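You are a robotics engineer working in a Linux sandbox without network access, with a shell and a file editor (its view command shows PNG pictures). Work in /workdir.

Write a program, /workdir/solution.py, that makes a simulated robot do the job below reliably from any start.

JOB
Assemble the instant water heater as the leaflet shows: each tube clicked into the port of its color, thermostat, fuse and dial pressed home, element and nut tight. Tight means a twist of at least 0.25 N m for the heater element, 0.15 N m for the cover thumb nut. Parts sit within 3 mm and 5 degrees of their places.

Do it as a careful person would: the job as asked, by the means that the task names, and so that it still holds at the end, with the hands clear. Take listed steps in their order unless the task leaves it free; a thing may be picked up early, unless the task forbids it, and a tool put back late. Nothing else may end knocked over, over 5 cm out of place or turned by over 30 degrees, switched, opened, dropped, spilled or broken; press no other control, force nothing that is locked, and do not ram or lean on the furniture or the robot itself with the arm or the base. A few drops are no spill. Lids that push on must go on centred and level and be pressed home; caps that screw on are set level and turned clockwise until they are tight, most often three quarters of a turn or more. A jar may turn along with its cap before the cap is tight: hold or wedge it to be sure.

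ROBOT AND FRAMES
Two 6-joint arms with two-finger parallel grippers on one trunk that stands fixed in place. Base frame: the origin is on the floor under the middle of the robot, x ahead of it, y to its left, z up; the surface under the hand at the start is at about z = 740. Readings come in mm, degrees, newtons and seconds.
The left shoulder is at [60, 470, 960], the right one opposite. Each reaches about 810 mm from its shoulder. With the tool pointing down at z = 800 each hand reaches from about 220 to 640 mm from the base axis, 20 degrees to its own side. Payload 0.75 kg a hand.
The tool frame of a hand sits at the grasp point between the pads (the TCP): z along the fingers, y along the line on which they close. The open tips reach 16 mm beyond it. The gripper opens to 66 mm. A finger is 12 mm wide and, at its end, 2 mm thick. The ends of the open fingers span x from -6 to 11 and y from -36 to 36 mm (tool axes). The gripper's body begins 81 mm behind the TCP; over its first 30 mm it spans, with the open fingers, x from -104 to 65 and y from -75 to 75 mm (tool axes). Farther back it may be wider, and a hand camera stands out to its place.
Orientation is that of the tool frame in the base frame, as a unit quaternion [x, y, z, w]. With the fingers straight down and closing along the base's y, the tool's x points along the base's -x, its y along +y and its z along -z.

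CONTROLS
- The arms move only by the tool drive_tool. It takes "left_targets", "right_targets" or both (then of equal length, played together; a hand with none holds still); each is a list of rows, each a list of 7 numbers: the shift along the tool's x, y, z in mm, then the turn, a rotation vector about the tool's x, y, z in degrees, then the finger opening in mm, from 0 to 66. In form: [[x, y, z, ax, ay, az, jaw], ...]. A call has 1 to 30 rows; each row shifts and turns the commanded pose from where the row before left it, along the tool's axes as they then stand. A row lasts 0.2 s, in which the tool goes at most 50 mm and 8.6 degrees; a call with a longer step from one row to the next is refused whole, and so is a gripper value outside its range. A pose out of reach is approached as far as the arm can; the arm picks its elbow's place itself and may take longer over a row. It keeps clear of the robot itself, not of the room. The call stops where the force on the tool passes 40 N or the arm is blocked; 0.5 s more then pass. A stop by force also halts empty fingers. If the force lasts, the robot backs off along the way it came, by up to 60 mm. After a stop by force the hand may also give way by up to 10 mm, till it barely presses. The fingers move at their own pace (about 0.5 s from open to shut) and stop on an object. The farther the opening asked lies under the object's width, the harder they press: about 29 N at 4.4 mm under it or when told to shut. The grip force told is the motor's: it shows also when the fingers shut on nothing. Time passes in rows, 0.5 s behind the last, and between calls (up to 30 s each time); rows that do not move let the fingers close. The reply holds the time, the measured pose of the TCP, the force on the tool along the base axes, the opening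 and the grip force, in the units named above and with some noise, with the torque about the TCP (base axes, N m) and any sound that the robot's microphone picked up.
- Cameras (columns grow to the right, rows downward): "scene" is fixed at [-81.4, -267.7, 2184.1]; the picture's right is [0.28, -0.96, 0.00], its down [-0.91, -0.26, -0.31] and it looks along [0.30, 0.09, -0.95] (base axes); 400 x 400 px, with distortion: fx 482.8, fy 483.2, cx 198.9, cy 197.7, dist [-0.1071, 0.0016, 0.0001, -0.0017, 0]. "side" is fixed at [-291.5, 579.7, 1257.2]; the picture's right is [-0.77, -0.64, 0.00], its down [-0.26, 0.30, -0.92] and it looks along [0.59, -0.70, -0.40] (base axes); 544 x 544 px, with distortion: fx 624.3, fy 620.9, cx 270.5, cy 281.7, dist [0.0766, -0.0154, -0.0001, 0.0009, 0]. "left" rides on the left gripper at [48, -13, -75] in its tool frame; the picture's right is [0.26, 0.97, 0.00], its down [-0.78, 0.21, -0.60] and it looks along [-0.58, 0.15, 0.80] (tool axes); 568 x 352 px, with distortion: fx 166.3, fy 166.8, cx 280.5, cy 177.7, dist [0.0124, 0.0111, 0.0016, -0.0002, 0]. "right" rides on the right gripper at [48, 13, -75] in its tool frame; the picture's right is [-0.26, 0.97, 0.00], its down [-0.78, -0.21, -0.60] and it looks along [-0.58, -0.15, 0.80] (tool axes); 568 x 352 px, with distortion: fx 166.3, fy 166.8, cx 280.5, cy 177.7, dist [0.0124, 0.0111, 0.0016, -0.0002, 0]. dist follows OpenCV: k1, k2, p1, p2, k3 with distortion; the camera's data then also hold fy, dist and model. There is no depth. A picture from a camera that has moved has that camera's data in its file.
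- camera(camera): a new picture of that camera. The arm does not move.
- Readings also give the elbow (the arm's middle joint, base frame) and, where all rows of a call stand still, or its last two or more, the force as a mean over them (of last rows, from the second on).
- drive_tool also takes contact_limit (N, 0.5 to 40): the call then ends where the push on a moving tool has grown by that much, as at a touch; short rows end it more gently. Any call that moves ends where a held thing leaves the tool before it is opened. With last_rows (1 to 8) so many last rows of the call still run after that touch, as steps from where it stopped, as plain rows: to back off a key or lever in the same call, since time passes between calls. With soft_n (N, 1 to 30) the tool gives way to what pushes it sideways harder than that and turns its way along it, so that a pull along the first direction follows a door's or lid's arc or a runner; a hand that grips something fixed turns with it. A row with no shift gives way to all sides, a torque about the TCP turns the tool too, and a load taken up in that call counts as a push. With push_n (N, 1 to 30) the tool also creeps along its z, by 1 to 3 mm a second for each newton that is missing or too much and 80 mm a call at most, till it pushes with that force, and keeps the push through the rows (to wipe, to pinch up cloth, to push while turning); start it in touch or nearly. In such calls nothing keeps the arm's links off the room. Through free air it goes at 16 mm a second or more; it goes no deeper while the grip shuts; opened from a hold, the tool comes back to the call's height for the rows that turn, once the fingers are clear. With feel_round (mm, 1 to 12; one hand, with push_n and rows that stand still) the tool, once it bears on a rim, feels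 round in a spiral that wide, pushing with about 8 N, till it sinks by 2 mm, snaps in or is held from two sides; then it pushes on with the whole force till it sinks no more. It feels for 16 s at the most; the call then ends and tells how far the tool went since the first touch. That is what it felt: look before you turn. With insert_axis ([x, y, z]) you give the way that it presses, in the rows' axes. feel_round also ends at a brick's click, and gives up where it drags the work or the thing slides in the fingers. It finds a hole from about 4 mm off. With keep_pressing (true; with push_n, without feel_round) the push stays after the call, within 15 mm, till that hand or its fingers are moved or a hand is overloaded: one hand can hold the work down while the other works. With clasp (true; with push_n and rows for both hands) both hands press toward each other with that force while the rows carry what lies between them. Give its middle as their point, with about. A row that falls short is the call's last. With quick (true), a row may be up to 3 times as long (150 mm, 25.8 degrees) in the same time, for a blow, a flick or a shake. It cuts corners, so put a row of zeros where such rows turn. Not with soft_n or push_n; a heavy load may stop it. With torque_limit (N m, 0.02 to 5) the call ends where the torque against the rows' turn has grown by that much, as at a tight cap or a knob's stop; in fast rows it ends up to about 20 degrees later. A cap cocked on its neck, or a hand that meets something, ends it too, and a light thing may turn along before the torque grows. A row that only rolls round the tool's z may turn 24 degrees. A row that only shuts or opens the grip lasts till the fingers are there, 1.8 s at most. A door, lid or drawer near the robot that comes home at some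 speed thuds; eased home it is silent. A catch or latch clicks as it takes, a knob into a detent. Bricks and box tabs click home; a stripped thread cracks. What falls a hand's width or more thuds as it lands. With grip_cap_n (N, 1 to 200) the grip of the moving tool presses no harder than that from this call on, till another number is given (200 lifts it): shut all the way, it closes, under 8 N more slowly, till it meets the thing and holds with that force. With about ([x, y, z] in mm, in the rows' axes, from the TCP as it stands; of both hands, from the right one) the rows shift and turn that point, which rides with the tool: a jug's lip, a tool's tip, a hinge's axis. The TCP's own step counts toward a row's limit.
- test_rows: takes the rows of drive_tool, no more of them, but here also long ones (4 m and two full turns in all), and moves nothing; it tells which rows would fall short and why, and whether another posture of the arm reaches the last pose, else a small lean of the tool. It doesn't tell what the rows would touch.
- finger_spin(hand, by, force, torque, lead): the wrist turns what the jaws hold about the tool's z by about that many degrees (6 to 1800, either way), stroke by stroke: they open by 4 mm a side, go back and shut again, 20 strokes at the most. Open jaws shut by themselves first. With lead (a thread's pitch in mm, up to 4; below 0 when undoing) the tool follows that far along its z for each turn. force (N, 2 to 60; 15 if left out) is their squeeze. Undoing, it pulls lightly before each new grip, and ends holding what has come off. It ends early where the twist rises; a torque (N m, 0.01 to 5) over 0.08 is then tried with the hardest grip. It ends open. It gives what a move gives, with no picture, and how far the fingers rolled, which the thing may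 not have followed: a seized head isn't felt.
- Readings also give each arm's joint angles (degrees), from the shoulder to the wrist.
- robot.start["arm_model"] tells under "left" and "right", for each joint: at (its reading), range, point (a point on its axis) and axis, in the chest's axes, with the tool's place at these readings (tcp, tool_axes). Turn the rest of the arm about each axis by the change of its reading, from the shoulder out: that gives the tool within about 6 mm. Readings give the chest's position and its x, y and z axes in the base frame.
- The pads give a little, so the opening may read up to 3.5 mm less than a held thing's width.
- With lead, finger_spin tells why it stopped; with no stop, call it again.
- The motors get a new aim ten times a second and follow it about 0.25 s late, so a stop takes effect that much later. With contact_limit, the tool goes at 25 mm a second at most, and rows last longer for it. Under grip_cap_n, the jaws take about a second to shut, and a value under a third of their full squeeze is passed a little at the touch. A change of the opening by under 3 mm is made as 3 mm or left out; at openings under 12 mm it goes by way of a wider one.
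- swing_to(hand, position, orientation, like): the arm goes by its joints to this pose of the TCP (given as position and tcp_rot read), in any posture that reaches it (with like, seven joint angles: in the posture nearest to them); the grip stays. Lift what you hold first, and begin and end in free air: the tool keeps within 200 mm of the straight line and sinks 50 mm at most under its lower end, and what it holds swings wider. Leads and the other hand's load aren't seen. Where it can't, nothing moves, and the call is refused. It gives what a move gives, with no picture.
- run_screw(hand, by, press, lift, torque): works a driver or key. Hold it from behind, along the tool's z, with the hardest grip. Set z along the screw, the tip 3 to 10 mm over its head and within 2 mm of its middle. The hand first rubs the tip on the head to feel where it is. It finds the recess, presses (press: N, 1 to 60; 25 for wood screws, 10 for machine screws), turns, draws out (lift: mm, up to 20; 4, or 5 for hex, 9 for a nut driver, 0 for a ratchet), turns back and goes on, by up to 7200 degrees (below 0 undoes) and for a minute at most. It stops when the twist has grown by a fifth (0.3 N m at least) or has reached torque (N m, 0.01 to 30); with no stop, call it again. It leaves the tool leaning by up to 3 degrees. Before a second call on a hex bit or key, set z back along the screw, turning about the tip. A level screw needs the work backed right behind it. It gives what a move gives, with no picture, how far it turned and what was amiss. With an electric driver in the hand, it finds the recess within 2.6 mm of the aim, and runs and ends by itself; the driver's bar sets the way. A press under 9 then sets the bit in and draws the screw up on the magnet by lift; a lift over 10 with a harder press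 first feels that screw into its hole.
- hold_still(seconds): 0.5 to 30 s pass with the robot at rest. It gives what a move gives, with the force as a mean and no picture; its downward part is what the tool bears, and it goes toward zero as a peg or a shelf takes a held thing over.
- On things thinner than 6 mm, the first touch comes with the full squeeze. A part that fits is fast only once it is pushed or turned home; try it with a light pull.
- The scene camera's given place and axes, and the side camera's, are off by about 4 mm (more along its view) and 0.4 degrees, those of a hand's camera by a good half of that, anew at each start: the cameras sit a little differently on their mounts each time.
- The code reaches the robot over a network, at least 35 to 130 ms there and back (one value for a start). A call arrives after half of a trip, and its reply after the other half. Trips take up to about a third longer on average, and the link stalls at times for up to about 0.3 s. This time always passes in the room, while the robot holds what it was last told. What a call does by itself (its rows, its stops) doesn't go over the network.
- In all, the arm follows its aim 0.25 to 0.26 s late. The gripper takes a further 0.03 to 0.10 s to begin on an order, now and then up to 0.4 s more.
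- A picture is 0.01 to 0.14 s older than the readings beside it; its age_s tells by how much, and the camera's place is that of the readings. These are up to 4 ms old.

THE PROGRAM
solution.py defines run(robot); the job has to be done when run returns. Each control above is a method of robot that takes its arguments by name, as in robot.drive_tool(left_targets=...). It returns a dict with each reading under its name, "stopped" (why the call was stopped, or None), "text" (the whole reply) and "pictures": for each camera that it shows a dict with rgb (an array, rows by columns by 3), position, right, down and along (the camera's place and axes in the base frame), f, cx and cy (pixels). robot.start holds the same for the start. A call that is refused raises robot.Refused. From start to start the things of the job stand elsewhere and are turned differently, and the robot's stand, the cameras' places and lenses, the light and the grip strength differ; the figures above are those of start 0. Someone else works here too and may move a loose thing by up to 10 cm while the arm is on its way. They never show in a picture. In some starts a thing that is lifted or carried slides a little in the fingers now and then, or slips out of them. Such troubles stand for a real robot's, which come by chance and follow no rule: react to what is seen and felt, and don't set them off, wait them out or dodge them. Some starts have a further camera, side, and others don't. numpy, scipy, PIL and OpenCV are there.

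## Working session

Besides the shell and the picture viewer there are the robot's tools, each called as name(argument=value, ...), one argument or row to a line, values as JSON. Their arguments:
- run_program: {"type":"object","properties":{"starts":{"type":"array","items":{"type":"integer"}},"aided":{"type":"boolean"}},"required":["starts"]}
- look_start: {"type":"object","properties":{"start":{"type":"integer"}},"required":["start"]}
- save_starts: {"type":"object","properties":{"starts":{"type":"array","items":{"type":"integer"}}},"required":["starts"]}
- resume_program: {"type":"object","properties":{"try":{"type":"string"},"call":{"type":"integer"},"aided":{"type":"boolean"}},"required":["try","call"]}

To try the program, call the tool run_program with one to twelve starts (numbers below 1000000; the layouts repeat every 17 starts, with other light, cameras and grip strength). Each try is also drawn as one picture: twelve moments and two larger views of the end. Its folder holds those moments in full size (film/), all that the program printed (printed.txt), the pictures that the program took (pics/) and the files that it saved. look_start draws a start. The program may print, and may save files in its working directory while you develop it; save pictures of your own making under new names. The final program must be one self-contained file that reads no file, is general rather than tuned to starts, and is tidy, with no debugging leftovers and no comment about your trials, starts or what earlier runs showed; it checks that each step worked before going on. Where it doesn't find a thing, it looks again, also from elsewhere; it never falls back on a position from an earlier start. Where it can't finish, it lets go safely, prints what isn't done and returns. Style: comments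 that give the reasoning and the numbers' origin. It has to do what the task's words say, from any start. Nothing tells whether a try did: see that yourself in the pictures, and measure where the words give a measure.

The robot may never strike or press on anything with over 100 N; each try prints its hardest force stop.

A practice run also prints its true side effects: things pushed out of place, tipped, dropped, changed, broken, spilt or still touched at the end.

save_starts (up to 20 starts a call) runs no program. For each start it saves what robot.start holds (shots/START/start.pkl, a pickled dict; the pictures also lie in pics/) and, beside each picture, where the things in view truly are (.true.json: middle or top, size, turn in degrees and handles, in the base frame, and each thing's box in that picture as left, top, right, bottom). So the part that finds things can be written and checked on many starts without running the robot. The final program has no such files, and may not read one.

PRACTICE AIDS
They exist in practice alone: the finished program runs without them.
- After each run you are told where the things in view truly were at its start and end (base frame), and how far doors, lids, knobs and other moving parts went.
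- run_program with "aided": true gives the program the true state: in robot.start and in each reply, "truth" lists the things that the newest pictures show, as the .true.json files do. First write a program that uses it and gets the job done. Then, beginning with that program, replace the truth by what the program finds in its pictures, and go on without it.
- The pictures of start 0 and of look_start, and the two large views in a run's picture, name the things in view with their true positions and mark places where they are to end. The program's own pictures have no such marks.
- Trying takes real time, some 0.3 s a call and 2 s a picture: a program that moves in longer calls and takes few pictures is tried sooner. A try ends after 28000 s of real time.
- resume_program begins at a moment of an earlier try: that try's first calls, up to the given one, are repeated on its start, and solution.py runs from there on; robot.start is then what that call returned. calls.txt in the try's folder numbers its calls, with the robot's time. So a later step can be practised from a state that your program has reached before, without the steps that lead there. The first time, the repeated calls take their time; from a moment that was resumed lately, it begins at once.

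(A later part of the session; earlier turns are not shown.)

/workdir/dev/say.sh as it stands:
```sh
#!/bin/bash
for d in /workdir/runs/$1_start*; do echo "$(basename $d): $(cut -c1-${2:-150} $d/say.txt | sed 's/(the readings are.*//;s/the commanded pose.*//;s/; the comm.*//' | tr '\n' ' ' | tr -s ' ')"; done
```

run_program(
  starts=[1,2,4,6,9,10,13,14,15,16],
)

```text
start 1: the program ran to its end; ended at 1181 s after 691 calls; force stops 2, the hardest at 54 N; side effects: inst cover is still touched; picture: runs/025_start1/film.png
truly, at the start (base frame, mm): instant heater case middle [384.0, -59.0, 839.0], turned -64.0 degrees; heater gasket middle [292.0, 272.0, 748.0], turned -89.0 degrees; port collet middle [366.0, -287.0, 751.0], turned -98.0 degrees; port collet middle [356.0, -357.0, 751.0], turned -98.0 degrees; port collet middle [346.0, -426.0, 751.0], turned -98.0 degrees; wiring cover middle [482.0, 204.0, 768.0], turned -89.0 degrees; heater element middle [298.0, 132.0, 790.0], turned -89.0 degrees; thermostat middle [297.0, 202.0, 766.0], turned -89.0 degrees; thermal fuse middle [367.0, 272.0, 752.0], turned -89.0 degrees; cover thumb nut middle [284.0, -296.0, 750.0], turned -98.0 degrees; thermostat dial middle [270.0, -395.0, 751.0], turned -98.0 degrees; blue inlet tube middle [465.0, -302.0, 794.0], turned -98.0 degrees; white vent tube middle [455.0, -371.0, 794.0], turned -98.0 degrees; red outlet tube middle [445.0, -440.0, 794.0], turned -98.0 degrees; tube tray middle [376.0, -360.0, 757.0], turned -98.0 degrees; heater tray middle [397.0, 203.0, 778.0], turned -89.0 degrees
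truly, at the end (base frame, mm): instant heater case middle [383.0, -58.0, 839.0], turned -64.0 degrees; heater gasket middle [345.0, -24.0, 883.0], turned -155.0 degrees; port collet middle [366.0, -287.0, 751.0], turned -98.0 degrees; port collet middle [356.0, -357.0, 751.0], turned -98.0 degrees; port collet middle [346.0, -426.0, 751.0], turned -98.0 degrees; wiring cover middle [100.0, -10.0, 857.0], turned -90.0 degrees; heater element middle [344.0, -24.0, 861.0], turned -86.0 degrees; thermostat middle [401.0, -107.0, 902.0], turned -64.0 degrees; thermal fuse middle [383.0, -119.0, 887.0], turned -174.0 degrees; cover thumb nut middle [284.0, -296.0, 750.0], turned -98.0 degrees; thermostat dial middle [270.0, -395.0, 751.0], turned -98.0 degrees; blue inlet tube middle [465.0, -302.0, 794.0], turned -98.0 degrees; white vent tube middle [455.0, -371.0, 794.0], turned -98.0 degrees; red outlet tube middle [445.0, -440.0, 794.0], turned -98.0 degrees; tube tray middle [376.0, -360.0, 757.0], turned -98.0 degrees; heater tray middle [398.0, 203.0, 778.0], turned -89.0 degrees

start 2: the program ran to its end; ended at 1144 s after 604 calls; force stops 0; side effects: inst cover is still touched; picture: runs/025_start2/film.png
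truly, at the start (base frame, mm): instant heater case middle [415.0, -111.0, 839.0], turned 23.0 degrees; heater gasket middle [368.0, 210.0, 748.0], turned -85.0 degrees; port collet middle [413.0, -337.0, 751.0], turned -93.0 degrees; port collet middle [410.0, -407.0, 751.0], turned -93.0 degrees; port collet middle [407.0, -477.0, 751.0], turned -93.0 degrees; wiring cover middle [563.0, 157.0, 768.0], turned -85.0 degrees; heater element middle [385.0, 71.0, 790.0], turned -85.0 degrees; thermostat middle [379.0, 140.0, 766.0], turned -85.0 degrees; thermal fuse middle [443.0, 216.0, 752.0], turned -85.0 degrees; cover thumb nut middle [332.0, -353.0, 750.0], turned -93.0 degrees; thermostat dial middle [328.0, -453.0, 751.0], turned -93.0 degrees; blue inlet tube middle [513.0, -341.0, 794.0], turned -93.0 degrees; white vent tube middle [510.0, -411.0, 794.0], turned -93.0 degrees; red outlet tube middle [507.0, -481.0, 794.0], turned -93.0 degrees; tube tray middle [430.0, -408.0, 757.0], turned -93.0 degrees; heater tray middle [479.0, 149.0, 778.0], turned -85.0 degrees
truly, at the end (base frame, mm): instant heater case middle [411.0, -106.0, 839.0], turned 19.0 degrees; heater gasket middle [373.0, -140.0, 883.0], turned -163.0 degrees; port collet middle [413.0, -337.0, 751.0], turned -93.0 degrees; port collet middle [410.0, -407.0, 751.0], turned -93.0 degrees; port collet middle [407.0, -477.0, 751.0], turned -93.0 degrees; wiring cover middle [101.0, -8.0, 857.0], turned -89.0 degrees; heater element middle [373.0, -140.0, 861.0], turned -93.0 degrees; thermostat middle [378.0, 140.0, 766.0], turned -85.0 degrees; thermal fuse middle [442.0, 216.0, 752.0], turned -85.0 degrees; cover thumb nut middle [332.0, -353.0, 750.0], turned -93.0 degrees;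 thermostat dial middle [328.0, -453.0, 751.0], turned -93.0 degrees; blue inlet tube middle [513.0, -341.0, 794.0], turned -93.0 degrees; white vent tube middle [510.0, -411.0, 794.0], turned -93.0 degrees; red outlet tube middle [507.0, -481.0, 794.0], turned -93.0 degrees; tube tray middle [430.0, -408.0, 757.0], turned -93.0 degrees; heater tray middle [478.0, 149.0, 778.0], turned -85.0 degrees

start 4: the program ran to its end; ended at 1922 s after 1093 calls; force stops 1, the hardest at 40 N; side effects: none; picture: runs/025_start4/film.png
truly, at the start (base frame, mm): instant heater case middle [435.0, -65.0, 839.0], turned -61.0 degrees; heater gasket middle [332.0, 266.0, 748.0], turned -83.0 degrees; port collet middle [401.0, -258.0, 751.0], turned -87.0 degrees; port collet middle [405.0, -328.0, 751.0], turned -87.0 degrees; port collet middle [409.0, -398.0, 751.0], turned -87.0 degrees; wiring cover middle [529.0, 219.0, 768.0], turned -83.0 degrees; heater element middle [353.0, 127.0, 790.0], turned -83.0 degrees; thermostat middle [345.0, 197.0, 766.0], turned -83.0 degrees; thermal fuse middle [407.0, 275.0, 752.0], turned -83.0 degrees; cover thumb nut middle [322.0, -282.0, 750.0], turned -87.0 degrees; thermostat dial middle [328.0, -382.0, 751.0], turned -87.0 degrees; blue inlet tube middle [501.0, -253.0, 794.0], turned -87.0 degrees; white vent tube middle [505.0, -323.0, 794.0], turned -87.0 degrees; red outlet tube middle [509.0, -392.0, 794.0], turned -87.0 degrees; tube tray middle [425.0, -327.0, 757.0], turned -87.0 degrees; heater tray middle [445.0, 209.0, 778.0], turned -83.0 degrees
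truly, at the end (base frame, mm): instant heater case middle [430.0, -65.0, 839.0], turned -59.0 degrees; heater gasket middle [389.0, -35.0, 883.0], turned -97.0 degrees; port collet middle [471.0, -41.0, 892.0], turned -14.0 degrees; port collet middle [499.0, -89.0, 892.0], turned -73.0 degrees; port collet middle [443.0, 6.0, 892.0], turned -33.0 degrees; wiring cover middle [412.0, -76.0, 903.0], turned -59.0 degrees; heater element middle [389.0, -35.0, 861.0], turned -99.0 degrees; thermostat middle [452.0, -113.0, 901.0], turned -60.0 degrees; thermal fuse middle [419.0, -132.0, 887.0], turned -174.0 degrees; cover thumb nut middle [416.0, -81.0, 934.0], turned -82.0 degrees; thermostat dial middle [452.0, -113.0, 922.0], turned -104.0 degrees; blue inlet tube middle [443.0, 6.0, 929.0], turned -76.0 degrees; white vent tube middle [471.0, -41.0, 929.0], turned -56.0 degrees; red outlet tube middle [499.0, -88.0, 929.0], turned -56.0 degrees; tube tray middle [425.0, -327.0, 757.0], turned -87.0 degrees; heater tray middle [445.0, 208.0, 778.0], turned -83.0 degrees

start 6: the program ran to its end; ended at 1713 s after 988 calls; force stops 4, the hardest at 40 N; side effects: none; picture: runs/025_start6/film.png
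truly, at the start (base frame, mm): instant heater case middle [441.0, -134.0, 839.0], turned 115.0 degrees; heater gasket middle [374.0, 207.0, 748.0], turned -95.0 degrees; port collet middle [394.0, -357.0, 751.0], turned -88.0 degrees; port collet middle [396.0, -427.0, 751.0], turned -88.0 degrees; port collet middle [397.0, -497.0, 751.0], turned -88.0 degrees; wiring cover middle [558.0, 121.0, 768.0], turned -95.0 degrees; heater element middle [367.0, 67.0, 790.0], turned -95.0 degrees; thermostat middle [373.0, 137.0, 766.0], turned -95.0 degrees; thermal fuse middle [449.0, 201.0, 752.0], turned -95.0 degrees; cover thumb nut middle [314.0, -379.0, 750.0], turned -88.0 degrees; thermostat dial middle [317.0, -479.0, 751.0], turned -88.0 degrees; blue inlet tube middle [494.0, -354.0, 794.0], turned -88.0 degrees; white vent tube middle [496.0, -424.0, 794.0], turned -88.0 degrees; red outlet tube middle [497.0, -494.0, 794.0], turned -88.0 degrees; tube tray middle [416.0, -426.0, 757.0], turned -88.0 degrees
truly, at the end (base frame, mm): instant heater case middle [370.0, -188.0, 839.0], turned 127.0 degrees; heater gasket middle [414.0, -213.0, 883.0], turned 176.0 degrees; port collet middle [299.0, -173.0, 892.0], turned 95.0 degrees; port collet middle [365.0, -260.0, 892.0], turned -143.0 degrees; port collet middle [404.0, -152.0, 921.0], turned 76.0 degrees; wiring cover middle [386.0, -176.0, 903.0], turned 126.0 degrees; heater element middle [415.0, -213.0, 861.0], turned -103.0 degrees; thermostat middle [343.0, -143.0, 902.0], turned -52.0 degrees; thermal fuse middle [373.0, -120.0, 887.0], turned -173.0 degrees; cover thumb nut middle [314.0, -379.0, 750.0], turned -88.0 degrees; thermostat dial middle [317.0, -479.0, 751.0], turned -88.0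 degrees; blue inlet tube middle [494.0, -354.0, 794.0], turned -88.0 degrees; white vent tube middle [496.0, -424.0, 794.0], turned -88.0 degrees; red outlet tube middle [498.0, -494.0, 794.0], turned -88.0 degrees; tube tray middle [416.0, -426.0, 757.0], turned -88.0 degrees; heater tray middle [473.0, 128.0, 778.0], turned -95.0 degrees

start 9: the program ran to its end; ended at 1714 s after 939 calls; force stops 3, the hardest at 40 N; side effects: none; picture: runs/025_start9/film.png
truly, at the start (base frame, mm): instant heater case middle [435.0, -135.0, 839.0], turned -29.0 degrees; heater gasket middle [358.0, 210.0, 748.0], turned -88.0 degrees; port collet middle [401.0, -363.0, 751.0], turned -91.0 degrees; port collet middle [399.0, -433.0, 751.0], turned -91.0 degrees; port collet middle [397.0, -503.0, 751.0], turned -91.0 degrees; wiring cover middle [550.0, 145.0, 768.0], turned -88.0 degrees; heater element middle [367.0, 70.0, 790.0], turned -88.0 degrees; thermostat middle [365.0, 140.0, 766.0], turned -88.0 degrees; thermal fuse middle [433.0, 212.0, 752.0], turned -88.0 degrees; cover thumb nut middle [320.0, -381.0, 750.0], turned -91.0 degrees; thermostat dial middle [318.0, -481.0, 751.0], turned -91.0 degrees; blue inlet tube middle [501.0, -365.0, 794.0], turned -91.0 degrees; white vent tube middle [499.0, -435.0, 794.0], turned -91.0 degrees; red outlet tube middle [497.0, -505.0, 794.0], turned -91.0 degrees; heater tray middle [465.0, 143.0, 778.0], turned -88.0 degrees; tube tray middle [419.0, -433.0, 757.0], turned -91.0 degrees
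truly, at the end (base frame, mm): instant heater case middle [435.0, -135.0, 839.0], turned -29.0 degrees; heater gasket middle [385.0, -131.0, 883.0], turned 152.0 degrees; port collet middle [411.0, -66.0, 892.0], turned -127.0 degrees; port collet middle [430.0, -155.0, 935.0], turned -145.0 degrees; port collet middle [506.0, -119.0, 892.0], turned 18.0 degrees; wiring cover middle [425.0, -152.0, 903.0], turned -29.0 degrees; heater element middle [384.0, -130.0, 861.0], turned -135.0 degrees; thermostat middle [478.0, -164.0, 902.0], turned 152.0 degrees; thermal fuse middle [460.0, -198.0, 887.0], turned -146.0 degrees; cover thumb nut middle [320.0, -380.0, 750.0], turned -91.0 degrees; thermostat dial middle [318.0, -480.0, 751.0], turned -91.0 degrees; blue inlet tube middle [501.0, -365.0, 794.0], turned -91.0 degrees; white vent tube middle [499.0, -435.0, 794.0], turned -91.0 degrees; red outlet tube middle [497.0, -505.0, 794.0], turned -91.0 degrees; tube tray middle [419.0, -433.0, 757.0], turned -91.0 degrees; heater tray middle [465.0, 141.0, 778.0], turned -88.0 degrees

start 10: the program ran to its end; ended at 1718 s after 854 calls; force stops 0; side effects: inst cover is still touched; picture: runs/025_start10/film.png
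truly, at the start (base frame, mm): instant heater case middle [413.0, -127.0, 839.0], turned -114.0 degrees; heater gasket middle [310.0, 195.0, 748.0], turned -85.0 degrees; port collet middle [418.0, -331.0, 751.0], turned -90.0 degrees; port collet middle [418.0, -401.0, 751.0], turned -90.0 degrees; port collet middle [419.0, -471.0, 751.0], turned -90.0 degrees; wiring cover middle [505.0, 142.0, 768.0], turned -85.0 degrees; heater element middle [327.0, 56.0, 790.0], turned -85.0 degrees; thermostat middle [321.0, 126.0, 766.0], turned -85.0 degrees; thermal fuse middle [384.0, 202.0, 752.0], turned -85.0 degrees; cover thumb nut middle [338.0, -352.0, 750.0], turned -90.0 degrees; thermostat dial middle [339.0, -452.0, 751.0], turned -90.0 degrees; blue inlet tube middle [518.0, -330.0, 794.0], turned -90.0 degrees; white vent tube middle [518.0, -400.0, 794.0], turned -90.0 degrees; red outlet tube middle [519.0, -470.0, 794.0], turned -90.0 degrees; tube tray middle [438.0, -401.0, 757.0], turned -90.0 degrees; heater tray middle [420.0, 135.0, 778.0], turned -85.0 degrees
truly, at the end (base frame, mm): instant heater case middle [412.0, -125.0, 839.0], turned -115.0 degrees; heater gasket middle [414.0, -73.0, 883.0], turned -174.0 degrees; port collet middle [418.0, -331.0, 751.0], turned -90.0 degrees; port collet middle [418.0, -401.0, 751.0], turned -90.0 degrees; port collet middle [419.0, -471.0, 751.0], turned -90.0 degrees; wiring cover middle [105.0, -14.0, 857.0], turned -90.0 degrees; heater element middle [414.0, -74.0, 861.0], turned -105.0 degrees; thermostat middle [386.0, -170.0, 903.0], turned -116.0 degrees; thermal fuse middle [288.0, -183.0, 748.0], turned -136.0 degrees; cover thumb nut middle [338.0, -352.0, 750.0], turned -90.0 degrees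; thermostat dial middle [339.0, -452.0, 751.0], turned -90.0 degrees; blue inlet tube middle [518.0, -330.0, 794.0], turned -90.0 degrees; white vent tube middle [518.0, -400.0, 794.0], turned -90.0 degrees; red outlet tube middle [519.0, -470.0, 794.0], turned -90.0 degrees; tube tray middle [438.0, -401.0, 757.0], turned -90.0 degrees; heater tray middle [420.0, 134.0, 778.0], turned -85.0 degrees

start 13: the program ran to its end; ended at 1821 s after 1041 calls; force stops 2, the hardest at 40 N; side effects: none; picture: runs/025_start13/film.png
truly, at the start (base frame, mm): instant heater case middle [359.0, -79.0, 839.0], turned -97.0 degrees; heater gasket middle [333.0, 235.0, 748.0], turned -84.0 degrees; port collet middle [422.0, -287.0, 751.0], turned -89.0 degrees; port collet middle [423.0, -357.0, 751.0], turned -89.0 degrees; port collet middle [424.0, -427.0, 751.0], turned -89.0 degrees; wiring cover middle [529.0, 187.0, 768.0], turned -84.0 degrees; heater element middle [353.0, 97.0, 790.0], turned -84.0 degrees; thermostat middle [345.0, 166.0, 766.0], turned -84.0 degrees; thermal fuse middle [407.0, 244.0, 752.0], turned -84.0 degrees; cover thumb nut middle [342.0, -308.0, 750.0], turned -89.0 degrees; thermostat dial middle [344.0, -408.0, 751.0], turned -89.0 degrees; blue inlet tube middle [522.0, -285.0, 794.0], turned -89.0 degrees; white vent tube middle [523.0, -355.0, 794.0], turned -89.0 degrees; red outlet tube middle [524.0, -425.0, 794.0], turned -89.0 degrees; tube tray middle [443.0, -356.0, 757.0], turned -89.0 degrees; heater tray middle [445.0, 177.0, 778.0], turned -84.0 degrees
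truly, at the end (base frame, mm): instant heater case middle [358.0, -81.0, 839.0], turned -99.0 degrees; heater gasket middle [345.0, -32.0, 883.0], turned -141.0 degrees; port collet middle [338.0, -83.0, 935.0], turned 102.0 degrees; port collet middle [396.0, -143.0, 892.0], turned -150.0 degrees; port collet middle [412.0, -34.0, 897.0], turned 56.0 degrees; wiring cover middle [338.0, -78.0, 903.0], turned -99.0 degrees; heater element middle [345.0, -31.0, 861.0], turned -96.0 degrees; thermostat middle [345.0, -131.0, 902.0], turned -98.0 degrees; thermal fuse middle [307.0, -126.0, 887.0], turned 165.0 degrees; cover thumb nut middle [375.0, -51.0, 920.0], turned -38.0 degrees; thermostat dial middle [344.0, -408.0, 751.0], turned -89.0 degrees; blue inlet tube middle [523.0, -285.0, 794.0], turned -89.0 degrees; white vent tube middle [524.0, -355.0, 794.0], turned -89.0 degrees; red outlet tube middle [525.0, -425.0, 794.0], turned -89.0 degrees; tube tray middle [444.0, -357.0, 757.0], turned -89.0 degrees; heater tray middle [445.0, 177.0, 778.0], turned -84.0 degrees

start 14: the program ran to its end; ended at 2102 s after 1131 calls; force stops 2, the hardest at 47 N; side effects: none; picture: runs/025_start14/film.png
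truly, at the start (base frame, mm): instant heater case middle [421.0, -114.0, 839.0], turned -105.0 degrees; heater gasket middle [306.0, 234.0, 748.0], turned -90.0 degrees; port collet middle [412.0, -371.0, 751.0], turned -90.0 degrees; port collet middle [412.0, -441.0, 751.0], turned -90.0 degrees; port collet middle [412.0, -511.0, 751.0], turned -90.0 degrees; wiring cover middle [498.0, 149.0, 768.0], turned -80.0 degrees; heater element middle [312.0, 94.0, 790.0], turned -90.0 degrees; thermostat middle [311.0, 164.0, 766.0], turned -90.0 degrees; thermal fuse middle [381.0, 234.0, 752.0], turned -90.0 degrees; cover thumb nut middle [332.0, -391.0, 750.0], turned -90.0 degrees; thermostat dial middle [332.0, -491.0, 751.0], turned -90.0 degrees; blue inlet tube middle [512.0, -370.0, 794.0], turned -90.0 degrees; white vent tube middle [512.0, -440.0, 794.0], turned -90.0 degrees; red outlet tube middle [512.0, -510.0, 794.0], turned -90.0 degrees; tube tray middle [432.0, -441.0, 757.0], turned -90.0 degrees; heater tray middle [411.0, 164.0, 778.0], turned -90.0 degrees
truly, at the end (base frame, mm): instant heater case middle [419.0, -112.0, 839.0], turned -104.0 degrees; heater gasket middle [412.0, -62.0, 883.0], turned 154.0 degrees; port collet middle [479.0, -71.0, 892.0], turned -88.0 degrees; port collet middle [398.0, -114.0, 935.0], turned -83.0 degrees; port collet middle [452.0, -177.0, 892.0], turned 28.0 degrees; wiring cover middle [400.0, -108.0, 903.0], turned -105.0 degrees; heater element middle [411.0, -62.0, 861.0], turned -118.0 degrees; thermostat middle [402.0, -162.0, 902.0], turned -103.0 degrees; thermal fuse middle [365.0, -152.0, 887.0], turned 115.0 degrees; cover thumb nut middle [333.0, -391.0, 750.0], turned -90.0 degrees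; thermostat dial middle [333.0, -491.0, 751.0], turned -90.0 degrees; blue inlet tube middle [513.0, -371.0, 794.0], turned -90.0 degrees; white vent tube middle [513.0, -441.0, 794.0], turned -90.0 degrees; red outlet tube middle [513.0, -511.0, 794.0], turned -90.0 degrees; tube tray middle [433.0, -441.0, 757.0], turned -90.0 degrees; heater tray middle [411.0, 164.0, 778.0], turned -90.0 degrees

start 15: the program ran to its end; ended at 2160 s after 1151 calls; force stops 1, the hardest at 40 N; side effects: none; picture: runs/025_start15/film.png
truly, at the start (base frame, mm): instant heater case middle [461.0, -131.0, 839.0], turned 158.0 degrees; heater gasket middle [318.0, 213.0, 748.0], turned -93.0 degrees; port collet middle [407.0, -371.0, 751.0], turned -91.0 degrees; port collet middle [406.0, -441.0, 751.0], turned -91.0 degrees; port collet middle [405.0, -511.0, 751.0], turned -91.0 degrees; wiring cover middle [504.0, 133.0, 768.0], turned -93.0 degrees; heater element middle [315.0, 73.0, 790.0], turned -93.0 degrees; thermostat middle [319.0, 143.0, 766.0], turned -93.0 degrees; thermal fuse middle [393.0, 209.0, 752.0], turned -93.0 degrees; cover thumb nut middle [327.0, -390.0, 750.0], turned -91.0 degrees; thermostat dial middle [325.0, -490.0, 751.0], turned -91.0 degrees; blue inlet tube middle [507.0, -372.0, 794.0], turned -91.0 degrees; white vent tube middle [506.0, -442.0, 794.0], turned -91.0 degrees; red outlet tube middle [505.0, -512.0, 794.0], turned -91.0 degrees; tube tray middle [426.0, -442.0, 757.0], turned -91.0 degrees; heater tray middle [419.0, 138.0, 778.0], turned -93.0 degrees
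truly, at the end (base frame, mm): instant heater case middle [456.0, -136.0, 839.0], turned 157.0 degrees; heater gasket middle [507.0, -137.0, 883.0], turned 174.0 degrees; port collet middle [459.0, -113.0, 935.0], turned -156.0 degrees; port collet middle [488.0, -202.0, 892.0], turned -145.0 degrees; port collet middle [387.0, -158.0, 892.0], turned 18.0 degrees; wiring cover middle [464.0, -118.0, 903.0], turned 156.0 degrees; heater element middle [507.0, -136.0, 861.0], turned -140.0 degrees; thermostat middle [411.0, -111.0, 902.0], turned 157.0 degrees; thermal fuse middle [426.0, -76.0, 887.0], turned -147.0 degrees; cover thumb nut middle [327.0, -390.0, 750.0], turned -91.0 degrees; thermostat dial middle [326.0, -490.0, 751.0], turned -91.0 degrees; blue inlet tube middle [507.0, -372.0, 794.0], turned -91.0 degrees; white vent tube middle [506.0, -442.0, 794.0], turned -91.0 degrees; red outlet tube middle [505.0, -512.0, 794.0], turned -91.0 degrees; tube tray middle [426.0, -441.0, 757.0], turned -91.0 degrees; heater tray middle [419.0, 138.0, 778.0], turned -93.0 degrees

start 16: the program ran to its end; ended at 1472 s after 839 calls; force stops 5, the hardest at 57 N; side effects: none; picture: runs/025_start16/film.png
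truly, at the start (base frame, mm): instant heater case middle [375.0, -88.0, 839.0], turned -79.0 degrees; heater gasket middle [308.0, 237.0, 748.0], turned -89.0 degrees; port collet middle [405.0, -353.0, 751.0], turned -87.0 degrees; port collet middle [408.0, -423.0, 751.0], turned -87.0 degrees; port collet middle [411.0, -493.0, 751.0], turned -87.0 degrees; wiring cover middle [499.0, 169.0, 768.0], turned -89.0 degrees; heater element middle [315.0, 97.0, 790.0], turned -89.0 degrees; thermostat middle [314.0, 167.0, 766.0], turned -89.0 degrees; thermal fuse middle [383.0, 238.0, 752.0], turned -89.0 degrees; cover thumb nut middle [326.0, -376.0, 750.0], turned -87.0 degrees; thermostat dial middle [330.0, -476.0, 751.0], turned -87.0 degrees; blue inlet tube middle [505.0, -348.0, 794.0], turned -87.0 degrees; white vent tube middle [508.0, -418.0, 794.0], turned -87.0 degrees; red outlet tube middle [511.0, -488.0, 794.0], turned -87.0 degrees; heater tray middle [414.0, 168.0, 778.0], turned -89.0 degrees; tube tray middle [428.0, -422.0, 757.0], turned -87.0 degrees
truly, at the end (base frame, mm): instant heater case middle [376.0, -86.0, 839.0], turned -78.0 degrees; heater gasket middle [347.0, -43.0, 883.0], turned 161.0 degrees; port collet middle [434.0, -129.0, 892.0], turned -130.0 degrees; port collet middle [357.0, -98.0, 935.0], turned -90.0 degrees; port collet middle [411.0, -22.0, 892.0], turned 27.0 degrees; wiring cover middle [356.0, -91.0, 903.0], turned -78.0 degrees; heater element middle [346.0, -44.0, 861.0], turned -89.0 degrees; thermostat middle [382.0, -137.0, 902.0], turned -78.0 degrees; thermal fuse middle [345.0, -146.0, 887.0], turned 164.0 degrees; cover thumb nut middle [326.0, -376.0, 750.0], turned -87.0 degrees; thermostat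 dial middle [331.0, -476.0, 751.0], turned -87.0 degrees; blue inlet tube middle [505.0, -348.0, 794.0], turned -87.0 degrees; white vent tube middle [508.0, -418.0, 794.0], turned -87.0 degrees; red outlet tube middle [512.0, -488.0, 794.0], turned -87.0 degrees; tube tray middle [428.0, -422.0, 757.0], turned -87.0 degrees; heater tray middle [414.0, 168.0, 778.0], turned -89.0 degrees
```

```bash
cd /workdir; dev/say.sh 025
```

```text
025_start1: gas:l0+0.0 ! 195 stopped in row 11 (left hand): the held thing left the tool; Trouble: stopped in row 11 (left hand): the held thing left the tool; t 195 ['install', 'fetch', 'take', 'pick', 'slide', 'follow', 'send'] ele:l6+0.6 ! 524 stopped in row 6 (left hand): the held thing left the tool; Trouble: stopped in row 6 (left hand): the held thing left the tool; t 524 ['rest_cover', 'set_down', 'approach', 'travel', 'move', 'travel', 'follow', 'send'] the:r0+c Trouble: the fuse is not seen in its seat. t 973 -+++++uuu ['install', 'see_seated'] Trouble: the fingers shut to 21 mm on the fuse. t 1007 ['hand_over', 'take', 'pick'] Trouble: the fuse is not where it was seen. t 1025 ['hand_over', 'take', 'pick', 'straddle', 'ss', 'see_standing'] ! 1052 stopped in row 3 (right hand): the force on the tool passed its limit at 40 N Trouble: stopped in row 3 (right hand): the force on the tool passed its limit at 40 N t 1052 ['hand_over', 'take', 'pick', 'straddle', 'lower', 'dip', 'send'] Trouble: the fuse is not where it was seen. t 1081 ['hand_over', 'take', 'pick', 'straddle', 'ss', 'see_standing'] ! 1082 stopped in row 1 (right hand): the force on the tool passed its limit at 54 N Trouble: stopped in row 1 (right hand): the force on the tool passed its limit at 54 N t 1082 ['recover', 'draw_back', 'send'] Trouble: the fuse is not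 where it was seen. t 1124 ['hand_over', 'take', 'pick', 'straddle', 'ss', 'see_standing'] Trouble: the fuse is not where it was seen. t 1151 ['hand_over', 'take', 'pick', 'straddle', 'ss', 'see_standing'] Trouble: the fuse is not where it was seen. t 1168 ['hand_over', 'take', 'pick', 'straddle', 'ss', 'see_standing'] Not done: fuse, collet for the blue port, collet for the white port, collet for the red port, cover, thumb nut, dial, blue tube, white tube, red tube 
025_start10: Trouble: the cover is not where it was seen. t 144 ['rest_cover', 'take', 'pick', 'straddle', 'ss', 'see_standing'] gas:r0+-0.1 ele:r6+1.1 the:r0+c ! 1037 heard: pop, thud Trouble: the fuse is not seen in its seat. t 1044 ++++++uuu ['install', 'press_from_above', 'see_seated'] Trouble: the fuse is not where it was seen. t 1071 ['install', 'fetch', 'take', 'pick', 'straddle', 'ss', 'see_standing'] Trouble: the fuse is not where it was seen. t 1122 ['hand_over', 'take', 'pick', 'straddle', 'ss', 'see_standing'] Trouble: the fuse is not where it was seen. t 1173 ['hand_over', 'take', 'pick', 'straddle', 'ss', 'see_standing'] Trouble: the fuse is not where it was seen. t 1199 ['hand_over', 'take', 'pick', 'straddle', 'ss', 'see_standing'] Trouble: the fuse is not where it was seen. t 1250 ['hand_over', 'take', 'pick', 'straddle', 'ss', 'see_standing'] Trouble: the cover cannot be found. t 1355 ['recover', 'find'] Trouble: the cover cannot be found. t 1474 ['recover', 'find'] Trouble: the cover cannot be found. t 1589 ['recover', 'find'] Trouble: the cover cannot be found. t 1704 ['recover', 'find'] Not done: fuse, collet for the blue port, collet for the white port, collet for the red port, cover, thumb nut, dial, blue tube, white tube, red tube 
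025_start13: gas:l0+0.1 ele:l9+0.7 Trouble: the cover is not where it was seen. t 507 ['rest_cover', 'take', 'pick', 'straddle', 'ss', 'see_standing'] the:r0+c fus:r0+c ! 946 stopped in row 6 (right hand): the held thing left the tool; col:r0+-0.4 ! 1039 stopped in row 6 (right hand): the force on the tool passed its limit at 40 N col:r0+0.9 col:r0+-0.2 cov:r0+-0.0 ! 1216 stopped in row 5 (right hand): the force on the tool passed its limit at 40 N Trouble: stopped in row 5 (right hand): the force on the tool passed its limit at 40 N t 1216 ['install', 'insert', 'approach', 'travel', 'move', 'travel', 'follow', 'send'] Trouble: the thumb nut is not seen in its seat. t 1278 ?-+uuu ['install', 'see_seated'] Trouble: the thumb nut is not where it was seen. t 1287 ['install', 'fetch', 'take', 'pick', 'straddle', 'ss', 'see_standing'] Trouble: the thumb nut does not go into its seat. t 1438 ------ ['install', 'insert'] Trouble: the thumb nut does not go into its seat. t 1593 ------ ['install', 'insert'] Trouble: the thumb nut does not go into its seat. t 1725 ---?-??-??- ['install', 'insert'] Trouble: the thumb nut is not seen in its seat. t 1797 ??-??+uuu ['install', 'see_seated'] Trouble: the thumb nut is not where it was seen. t 1806 ['install', 'fetch', 'take', 'pick', 'straddle', 'ss', 'see_standing'] Not done: thumb nut, dial, blue tube, white tube, red tube 
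025_start14: Trouble: the thumb nut cannot be found. t 186 ['find'] gas:r0+-0.1 ele:r12+0.9 the:r0+c ! 1163 stopped in row 9 (right hand): the held thing left the tool; Trouble: stopped in row 9 (right hand): the held thing left the tool; t 1163 +++++ ['install', 'insert', 'si', 'slide_in', 'circle', 'send'] fus:r0--+c col:r0+-1.0 col:r0+-0.7 col:r0+-0.2 cov:r0+0.3 ! 1618 stopped in row 5 (right hand): the force on the tool passed its limit at 40 N Trouble: stopped in row 5 (right hand): the force on the tool passed its limit at 40 N t 1618 ['install', 'insert', 'approach', 'travel', 'move', 'travel', 'follow', 'send'] Trouble: the thumb nut is not seen in its seat. t 1661 ?+uuu ['install', 'see_seated'] Trouble: the thumb nut is not where it was seen. t 1670 ['install', 'fetch', 'take', 'pick', 'straddle', 'ss', 'see_standing'] Trouble: the thumb nut is not where it was seen. t 1733 ['install', 'fetch', 'take', 'pick', 'straddle', 'ss', 'see_standing'] Trouble: the thumb nut cannot be found. t 1822 ['recover', 'find'] Trouble: the thumb nut cannot be found. t 1923 ['recover', 'find'] Trouble: the thumb nut cannot be found. t 2023 ['recover', 'find'] ! 2087 stopped in row 8 (right hand): the force on the tool passed its limit at 47 N Trouble: stopped in row 8 (right hand): the force on the tool passed its limit at 47 N t 2087 ['install', 'fetch', 'take', 'pick', 'straddle', 'travel', 'move', 'travel', 'follow', 'send'] Not done: thumb nut, dial, blue tube, white tube, red tube 
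025_start15: Trouble: the thumb nut cannot be found. t 182 ['find'] Trouble: the thumb nut cannot be found. t 370 ['find'] Trouble: the gasket is not seen in its seat. t 687 +uuu ['install', 'see_seated'] Trouble: the gasket is not where it was seen. t 708 ['install', 'fetch', 'take', 'pick', 'straddle', 'ss', 'see_standing'] gas:r0-+0.0 ele:r6+0.9 the:r0+c fus:r0+c col:r0+0.1 col:r0+0.2 col:r0+0.9 cov:r0-+-0.3 ! 1661 stopped in row 5 (right hand): the force on the tool passed its limit at 40 N Trouble: stopped in row 5 (right hand): the force on the tool passed its limit at 40 N t 1661 ['install', 'insert', 'approach', 'travel', 'move', 'travel', 'follow', 'send'] Trouble: the thumb nut is not seen in its seat. t 1702 ??+uuu ['install', 'see_seated'] Trouble: the thumb nut is not where it was seen. t 1712 ['install', 'fetch', 'take', 'pick', 'straddle', 'ss', 'see_standing'] Trouble: the thumb nut cannot be found. t 1798 ['recover', 'find'] Trouble: the thumb nut cannot be found. t 1877 ['recover', 'find'] Trouble: the thumb nut cannot be found. t 1970 ['recover', 'find'] Trouble: the thumb nut cannot be found. t 2059 ['recover', 'find'] Trouble: the thumb nut cannot be found. t 2148 ['recover', 'find'] Not done: thumb nut, dial, blue tube, white tube, red tube 
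025_start16: Trouble: the gasket is not seen in its seat. t 210 +uuu ['install', 'see_seated'] gas:r0+-0.0 ele:l12+0.5 the:r0+c fus:r0-+c col:r0+0.8 ! 1021 stopped in row 6 (right hand): the force on the tool passed its limit at 40 N col:r0+0.5 col:r0+-0.1 cov:r0-+0.0 Trouble: the thumb nut is not where it was seen. t 1199 ['install', 'fetch', 'take', 'pick', 'straddle', 'ss', 'see_standing'] ! 1249 stopped in row 9 (right hand): the force on the tool passed its limit at 55 N Trouble: stopped in row 9 (right hand): the force on the tool passed its limit at 55 N t 1249 ['install', 'fetch', 'take', 'pick', 'straddle', 'travel', 'move', 'travel', 'follow', 'send'] ! 1261 stopped in row 9 (right hand): the force on the tool passed its limit at 53 N Trouble: stopped in row 9 (right hand): the force on the tool passed its limit at 53 N t 1261 ['install', 'fetch', 'take', 'pick', 'straddle', 'travel', 'move', 'travel', 'follow', 'send'] ! 1273 stopped in row 9 (right hand): the force on the tool passed its limit at 57 N Trouble: stopped in row 9 (right hand): the force on the tool passed its limit at 57 N t 1273 ['install', 'fetch', 'take', 'pick', 'straddle', 'travel', 'move', 'travel', 'follow', 'send'] Trouble: the thumb nut is not where it was seen. t 1328 ['install', 'fetch', 'take', 'pick', 'straddle', 'ss', 'see_standing'] ! 1393 stopped in row 5 (right hand): the force on the tool passed its limit at 40 N Trouble: stopped in row 5 (right hand): the force on the tool passed its limit at 40 N t 1393 ['install', 'insert', 'approach', 'travel', 'move', 'travel', 'follow', 'send'] Trouble: the thumb nut is not seen in its seat. t 1434 +uuu ['install', 'see_seated'] Trouble: nothing was felt under the hand. t 1458 ['install', 'fetch', 'take', 'pick', 'straddle', 'touch_down']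 Not done: thumb nut, dial, blue tube, white tube, red tube 
025_start2: gas:r0+-0.0 Trouble: the element is not where it was seen. t 334 ['install', 'fetch', 'take', 'pick', 'straddle', 'ss', 'see_standing'] Trouble: the case is not where it was seen. t 659 + ['install', 'see_seated', 'sc', 'see_case'] Trouble: the element is not where it was seen. t 682 ['install', 'screw', 'straddle', 'ss', 'see_standing'] Trouble: the element cannot be found. t 765 ['recover', 'find'] Trouble: the element and the cover and the thumb nut cannot be found. t 870 ['recover', 'find'] Trouble: the element cannot be found. t 960 ['recover', 'find'] Trouble: the element cannot be found. t 1046 ['recover', 'find'] Trouble: the element cannot be found. t 1132 ['recover', 'find'] Not done: element, thermostat, fuse, collet for the red port, collet for the white port, collet for the blue port, cover, thumb nut, dial, red tube, w 
025_start4: Trouble: the gasket is not seen in its seat. t 203 +uuu ['install', 'see_seated'] gas:r0+0.2 ele:l15+-0.3 the:r0+c fus:r0++c col:r12+0.1 ! 1096 stopped in row 6 (right hand): the force on the tool passed its limit at 40 N col:r9+-0.2 col:r6+-0.6 cov:r0+0.4 thu:r0+0.3 dia:r0+c blu:r21+c whi:r15+c red:r12+c 
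025_start6: gas:r0+0.2 ele:r15+0.6 the:r0---+c Trouble: the fuse is not where it was seen. t 807 ['hand_over', 'take', 'pick', 'straddle', 'ss', 'see_standing'] fus:r0+c ! 1031 stopped in row 6 (right hand): the force on the tool passed its limit at 40 N col:r0+0.6 col:r0+0.3 col:r0+-0.1 cov:r0+0.1 Trouble: the thumb nut is not where it was seen. t 1282 ['install', 'fetch', 'take', 'pick', 'straddle', 'ss', 'see_standing'] Trouble: the thumb nut is not where it was seen. t 1331 ['install', 'fetch', 'take', 'pick', 'straddle', 'ss', 'see_standing'] Trouble: the thumb nut is not where it was seen. t 1380 ['install', 'fetch', 'take', 'pick', 'straddle', 'ss', 'see_standing'] Trouble: the thumb nut cannot be found. t 1462 ['recover', 'find'] ! 1525 stopped in row 5 (right hand): the force on the tool passed its limit at 40 N Trouble: stopped in row 5 (right hand): the force on the tool passed its limit at 40 N t 1525 ['install', 'insert', 'approach', 'travel', 'move', 'travel', 'follow', 'send'] ! 1531 stopped in row 5 (right hand): the force on the tool passed its limit at 40 N Trouble: stopped in row 5 (right hand): the force on the tool passed its limit at 40 N t 1531 ['install', 'insert', 'approach', 'travel', 'move', 'travel', 'follow', 'send'] Trouble: the case is not where it was seen. t 1541 ? ['install', 'insert', 'approach', 'sc', 'see_case'] Trouble: the thumb nut does not go into its seat. t 1678 ?-??-??-??-??-??- ['install', 'insert'] Not done: thumb nut, dial, red tube, white tube, blue tube ! 1703 stopped in row 5 (right hand): the force on the tool passed its limit at 40 N Trouble: stopped in row 5 (right hand): the force on the tool passed its limit at 40 N 
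025_start9: gas:r0+0.3 Trouble: the element is not where it was seen. t 313 ['install', 'fetch', 'take', 'pick', 'straddle', 'ss', 'see_standing'] Trouble: the element is not where it was seen. t 351 ['install', 'fetch', 'take', 'pick', 'straddle', 'ss', 'see_standing'] ele:r12+0.6 the:r0+c fus:r0+c col:r0+0.8 ! 1066 stopped in row 4 (right hand): the force on the tool passed its limit at 40 N col:r0+0.3 ! 1146 stopped in row 6 (right hand): the force on the tool passed its limit at 40 N col:r0+1.3 cov:r0+0.1 ! 1246 stopped in row 4 (right hand): the force on the tool passed its limit at 40 N Trouble: stopped in row 4 (right hand): the force on the tool passed its limit at 40 N t 1246 ['install', 'insert', 'approach', 'travel', 'move', 'travel', 'follow', 'send'] Trouble: the thumb nut is not seen in its seat. t 1284 +uuu ['install', 'see_seated'] Trouble: the thumb nut is not where it was seen. t 1294 ['install', 'fetch', 'take', 'pick', 'straddle', 'ss', 'see_standing'] Trouble: the thumb nut cannot be found. t 1372 ['recover', 'find'] Trouble: the thumb nut cannot be found. t 1454 ['recover', 'find'] Trouble: the thumb nut cannot be found. t 1540 ['recover', 'find'] Trouble: the thumb nut cannot be found. t 1622 ['recover', 'find'] Trouble: the thumb nut is not where it was seen. t 1697 ['install', 'fetch', 'take', 'pick', 'straddle', 'ss', 'see_standing'] Not done: thumb nut, dial, red tube, white tube, blue tube 
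```

```bash
cd /workdir && ls && wc -l src/*.py && cat dev/mk.sh && cat dev/dbg.py dev/full.py && ls runs | tail -30
```

```text
__pycache__
dev
old
pics
runs
shots
solution.py
src
start0
v
  193 src/a_geom.py
  104 src/b_parts.py
  167 src/c_see.py
  309 src/d_arm.py
  280 src/f_hands.py
  176 src/g_find.py
  225 src/h_steps.py
  157 src/i_job.py
 1611 total
#!/bin/bash
cd /workdir
if [ "$1" = final ]; then cat src/[a-z]_*.py > solution.py; else cat src/[a-z]_*.py dev/dbg.py dev/${1:-exp}.py > solution.py; fi
python3 -m py_compile solution.py && cat src/[a-z]_*.py > dev/core.py


import pickle, time, traceback
np.set_printoptions(suppress=True, linewidth=200, precision=2)
LOG = [];SAID=[]
def say(*a): SAID.append(' '.join(map(str,a)))
print=say
def truth(reply, name):
    return [t for t in reply.get("truth", []) if t["name"] == name]
def tpose(t, z=None):
    return upright([t["centre"][0], t["centre"][1], t["foot_top_z"][0] if z is None else z], t["yaw"])
def keep(tag, pic, **k):
    pic.rgb8 = pic.rgb.astype("uint8"); d = dict(pic.__dict__); del d["rgb"];d.pop("tinted",0)
    LOG.append((tag, d, k))
def dump():
    pickle.dump(LOG, open("log.pkl", "wb"))
def state(tag,arm,**k):
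    r=arm.reply;s=arm.side
    LOG.append((tag,None,dict(k,side=s,aim=arm.aim.copy(),q=arm.joints.copy(),F=np.array(r.get(s+'_mean force',r[s+'_force'])),M=np.array(r[s+'_wrist_torque']),tool=arm.tool,open=arm.opening,gf=r[s+'_gripper_force'],jr=np.delete(r[s+'_joint angles'],2),pos=np.array(r[s+'_position']),quat=np.array(r[s+'_tcp_rot']),text=extra(r),t=r['t'],stopped=r['stopped'])))
def extra(r):
    return ' | '.join(l for l in r['text'].split('\n') if not l.startswith(('t:','left_','right_','chest','left joints','right joints','stops so')))[:300]
def _wrap(cls,name):
    f=getattr(cls,name)
    def g(self,*a,**k):
        q0=self.joints.copy()
        try: return f(self,*a,**k)
        finally: state(name,self,q0=q0,goal=a[0] if name in('nudge','dip') else (a[0][-1] if name=='follow' else None))
    setattr(cls,name,g)
for _n in('follow','circle','roll','nudge','dip','ease','grip'): _wrap(Arm,_n)
_note=Arm.note
def note(self,reply):
    _note(self,reply)
    if extra(reply) and reply['t']>0 and extra(reply)!='heard: snap': say('   !',round(reply['t']),extra(reply))
Arm.note=note
TN={'gasket':'heater gasket','fuse':'thermal fuse','thermostat':'thermostat','element':'heater element','thumb nut':'cover thumb nut','dial':'thermostat dial','white tube':'white vent tube','blue tube':'blue inlet tube','red tube':'red outlet tube','cover':'wiring cover'}
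def tilt(P): return Rotation.from_matrix(P[:3,:3]@about_z(-heading(P[:3,0]))).as_rotvec(degrees=True)[:2]

_look=Arm.look
def look(self):
    self.pic=_look(self);return self.pic
Arm.look=look
_ss=Handler.see_standing
def ss(self,pic,part,reach):
    pl=part.place
    try: _ss(self,pic,part,reach)
    except Trouble as e:
        keep('lost',pic,name=part.name,place=pl);raise
    keep('standing',pic,name=part.name,place=part.place)
Handler.see_standing=ss
def rel(H,arm,part):
    P=inverse(H.case)@arm.tool@H.hold;return P[:3,3]-part.seat[:3,3],tilt(P)
_sh=Handler.see_held
def sh(self,arm,pic):
    ok=_sh(self,arm,pic);keep('held' if ok else 'heldlost',pic,case=self.case,name=self.part.name,place=pic.tool@self.hold)
    if not ok: TR.append('?')
    return ok
Handler.see_held=sh
_sc=Handler.see_case
def sc(self,pic):
    try: _sc(self,pic)
    except Trouble:
        keep('caselost',pic,case=self.case);raise
Handler.see_case=sc
_se=Fitter.seen_in_seat
def se(self,pic,part):
    ok=_se(self,pic,part);keep('seated' if ok else 'unseated',pic,case=self.case,name=part.name,place=part.place)
    if not ok: TR.append('u')
    return ok
Fitter.seen_in_seat=se
def report(self,arm,part,turned,torques):
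    LOG.append(('stroke',None,dict(t=arm.reply['t'],name=part.name,turned=turned,torques=(100*np.array(torques)).astype(int),z=carry(arm.tool,PINCH)[2])))
Fitter.report=report
def report_find(self,parts,pic):
    keep('find',pic,case=self.case,found={p.name:(p.place,p.score) for p in parts if p.place is not None},sought=[p.name for p in parts])
Finder.report_find=report_find
_si=Fitter.slide_in
TR=[]
def si(self,arm,yaw):
    a=rel(self,arm,self.part)[0];ok=_si(self,arm,yaw);b=rel(self,arm,self.part)[0];TR.append('+' if ok else '-')
    LOG.append(('trial',None,dict(t=arm.reply['t'],name=self.part.name,a=a,b=b,ok=ok,F=arm.reply[arm.side+'_force'][2],lean=self.carrying.lean)));return ok
Fitter.slide_in=si
def note_done(self,part,h,c):
    tr=''.join(TR);say('%s:%s%d%s%s'%(part.name[:3],self.carrying.arm.side[0],self.carrying.lean,tr,'c' if c else '%.1f'%h));TR.clear()
    LOG.append(('done',None,dict(t=now(self),name=part.name)))
Job.note_done=note_done
def now(H): return round(max(H.left.reply['t'],H.right.reply['t']))
def note_trouble(self):
    say('   t',now(self),''.join(TR),[l.split(' in ')[-1] for l in traceback.format_exc().split('\n') if 'File' in l and ' in g' not in l][1:]);TR.clear()
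Job.note_trouble=note_trouble
_run=run
def run(robot):
    try: main(robot)
    except Exception:
        say(''.join(l[-60:]+';' for l in traceback.format_exc().split('\n') if 'File' in l and ' in g' not in l).replace('  File "solution.py", line',''),traceback.format_exc().split('\n')[-2][:150])
    dump();open('say.txt','w').write('\n'.join(SAID))

def main(robot): _run(robot)
017_start7
018_start12
019_start0
019_start12
020_start0
020_start3
021_start0
021_start3
022_start0
022_start7
023_start0
023_start3
024_start1
024_start10
024_start13
024_start14
024_start2
024_start4
024_start6
024_start9
025_start1
025_start10
025_start13
025_start14
025_start15
025_start16
025_start2
025_start4
025_start6
025_start9
```

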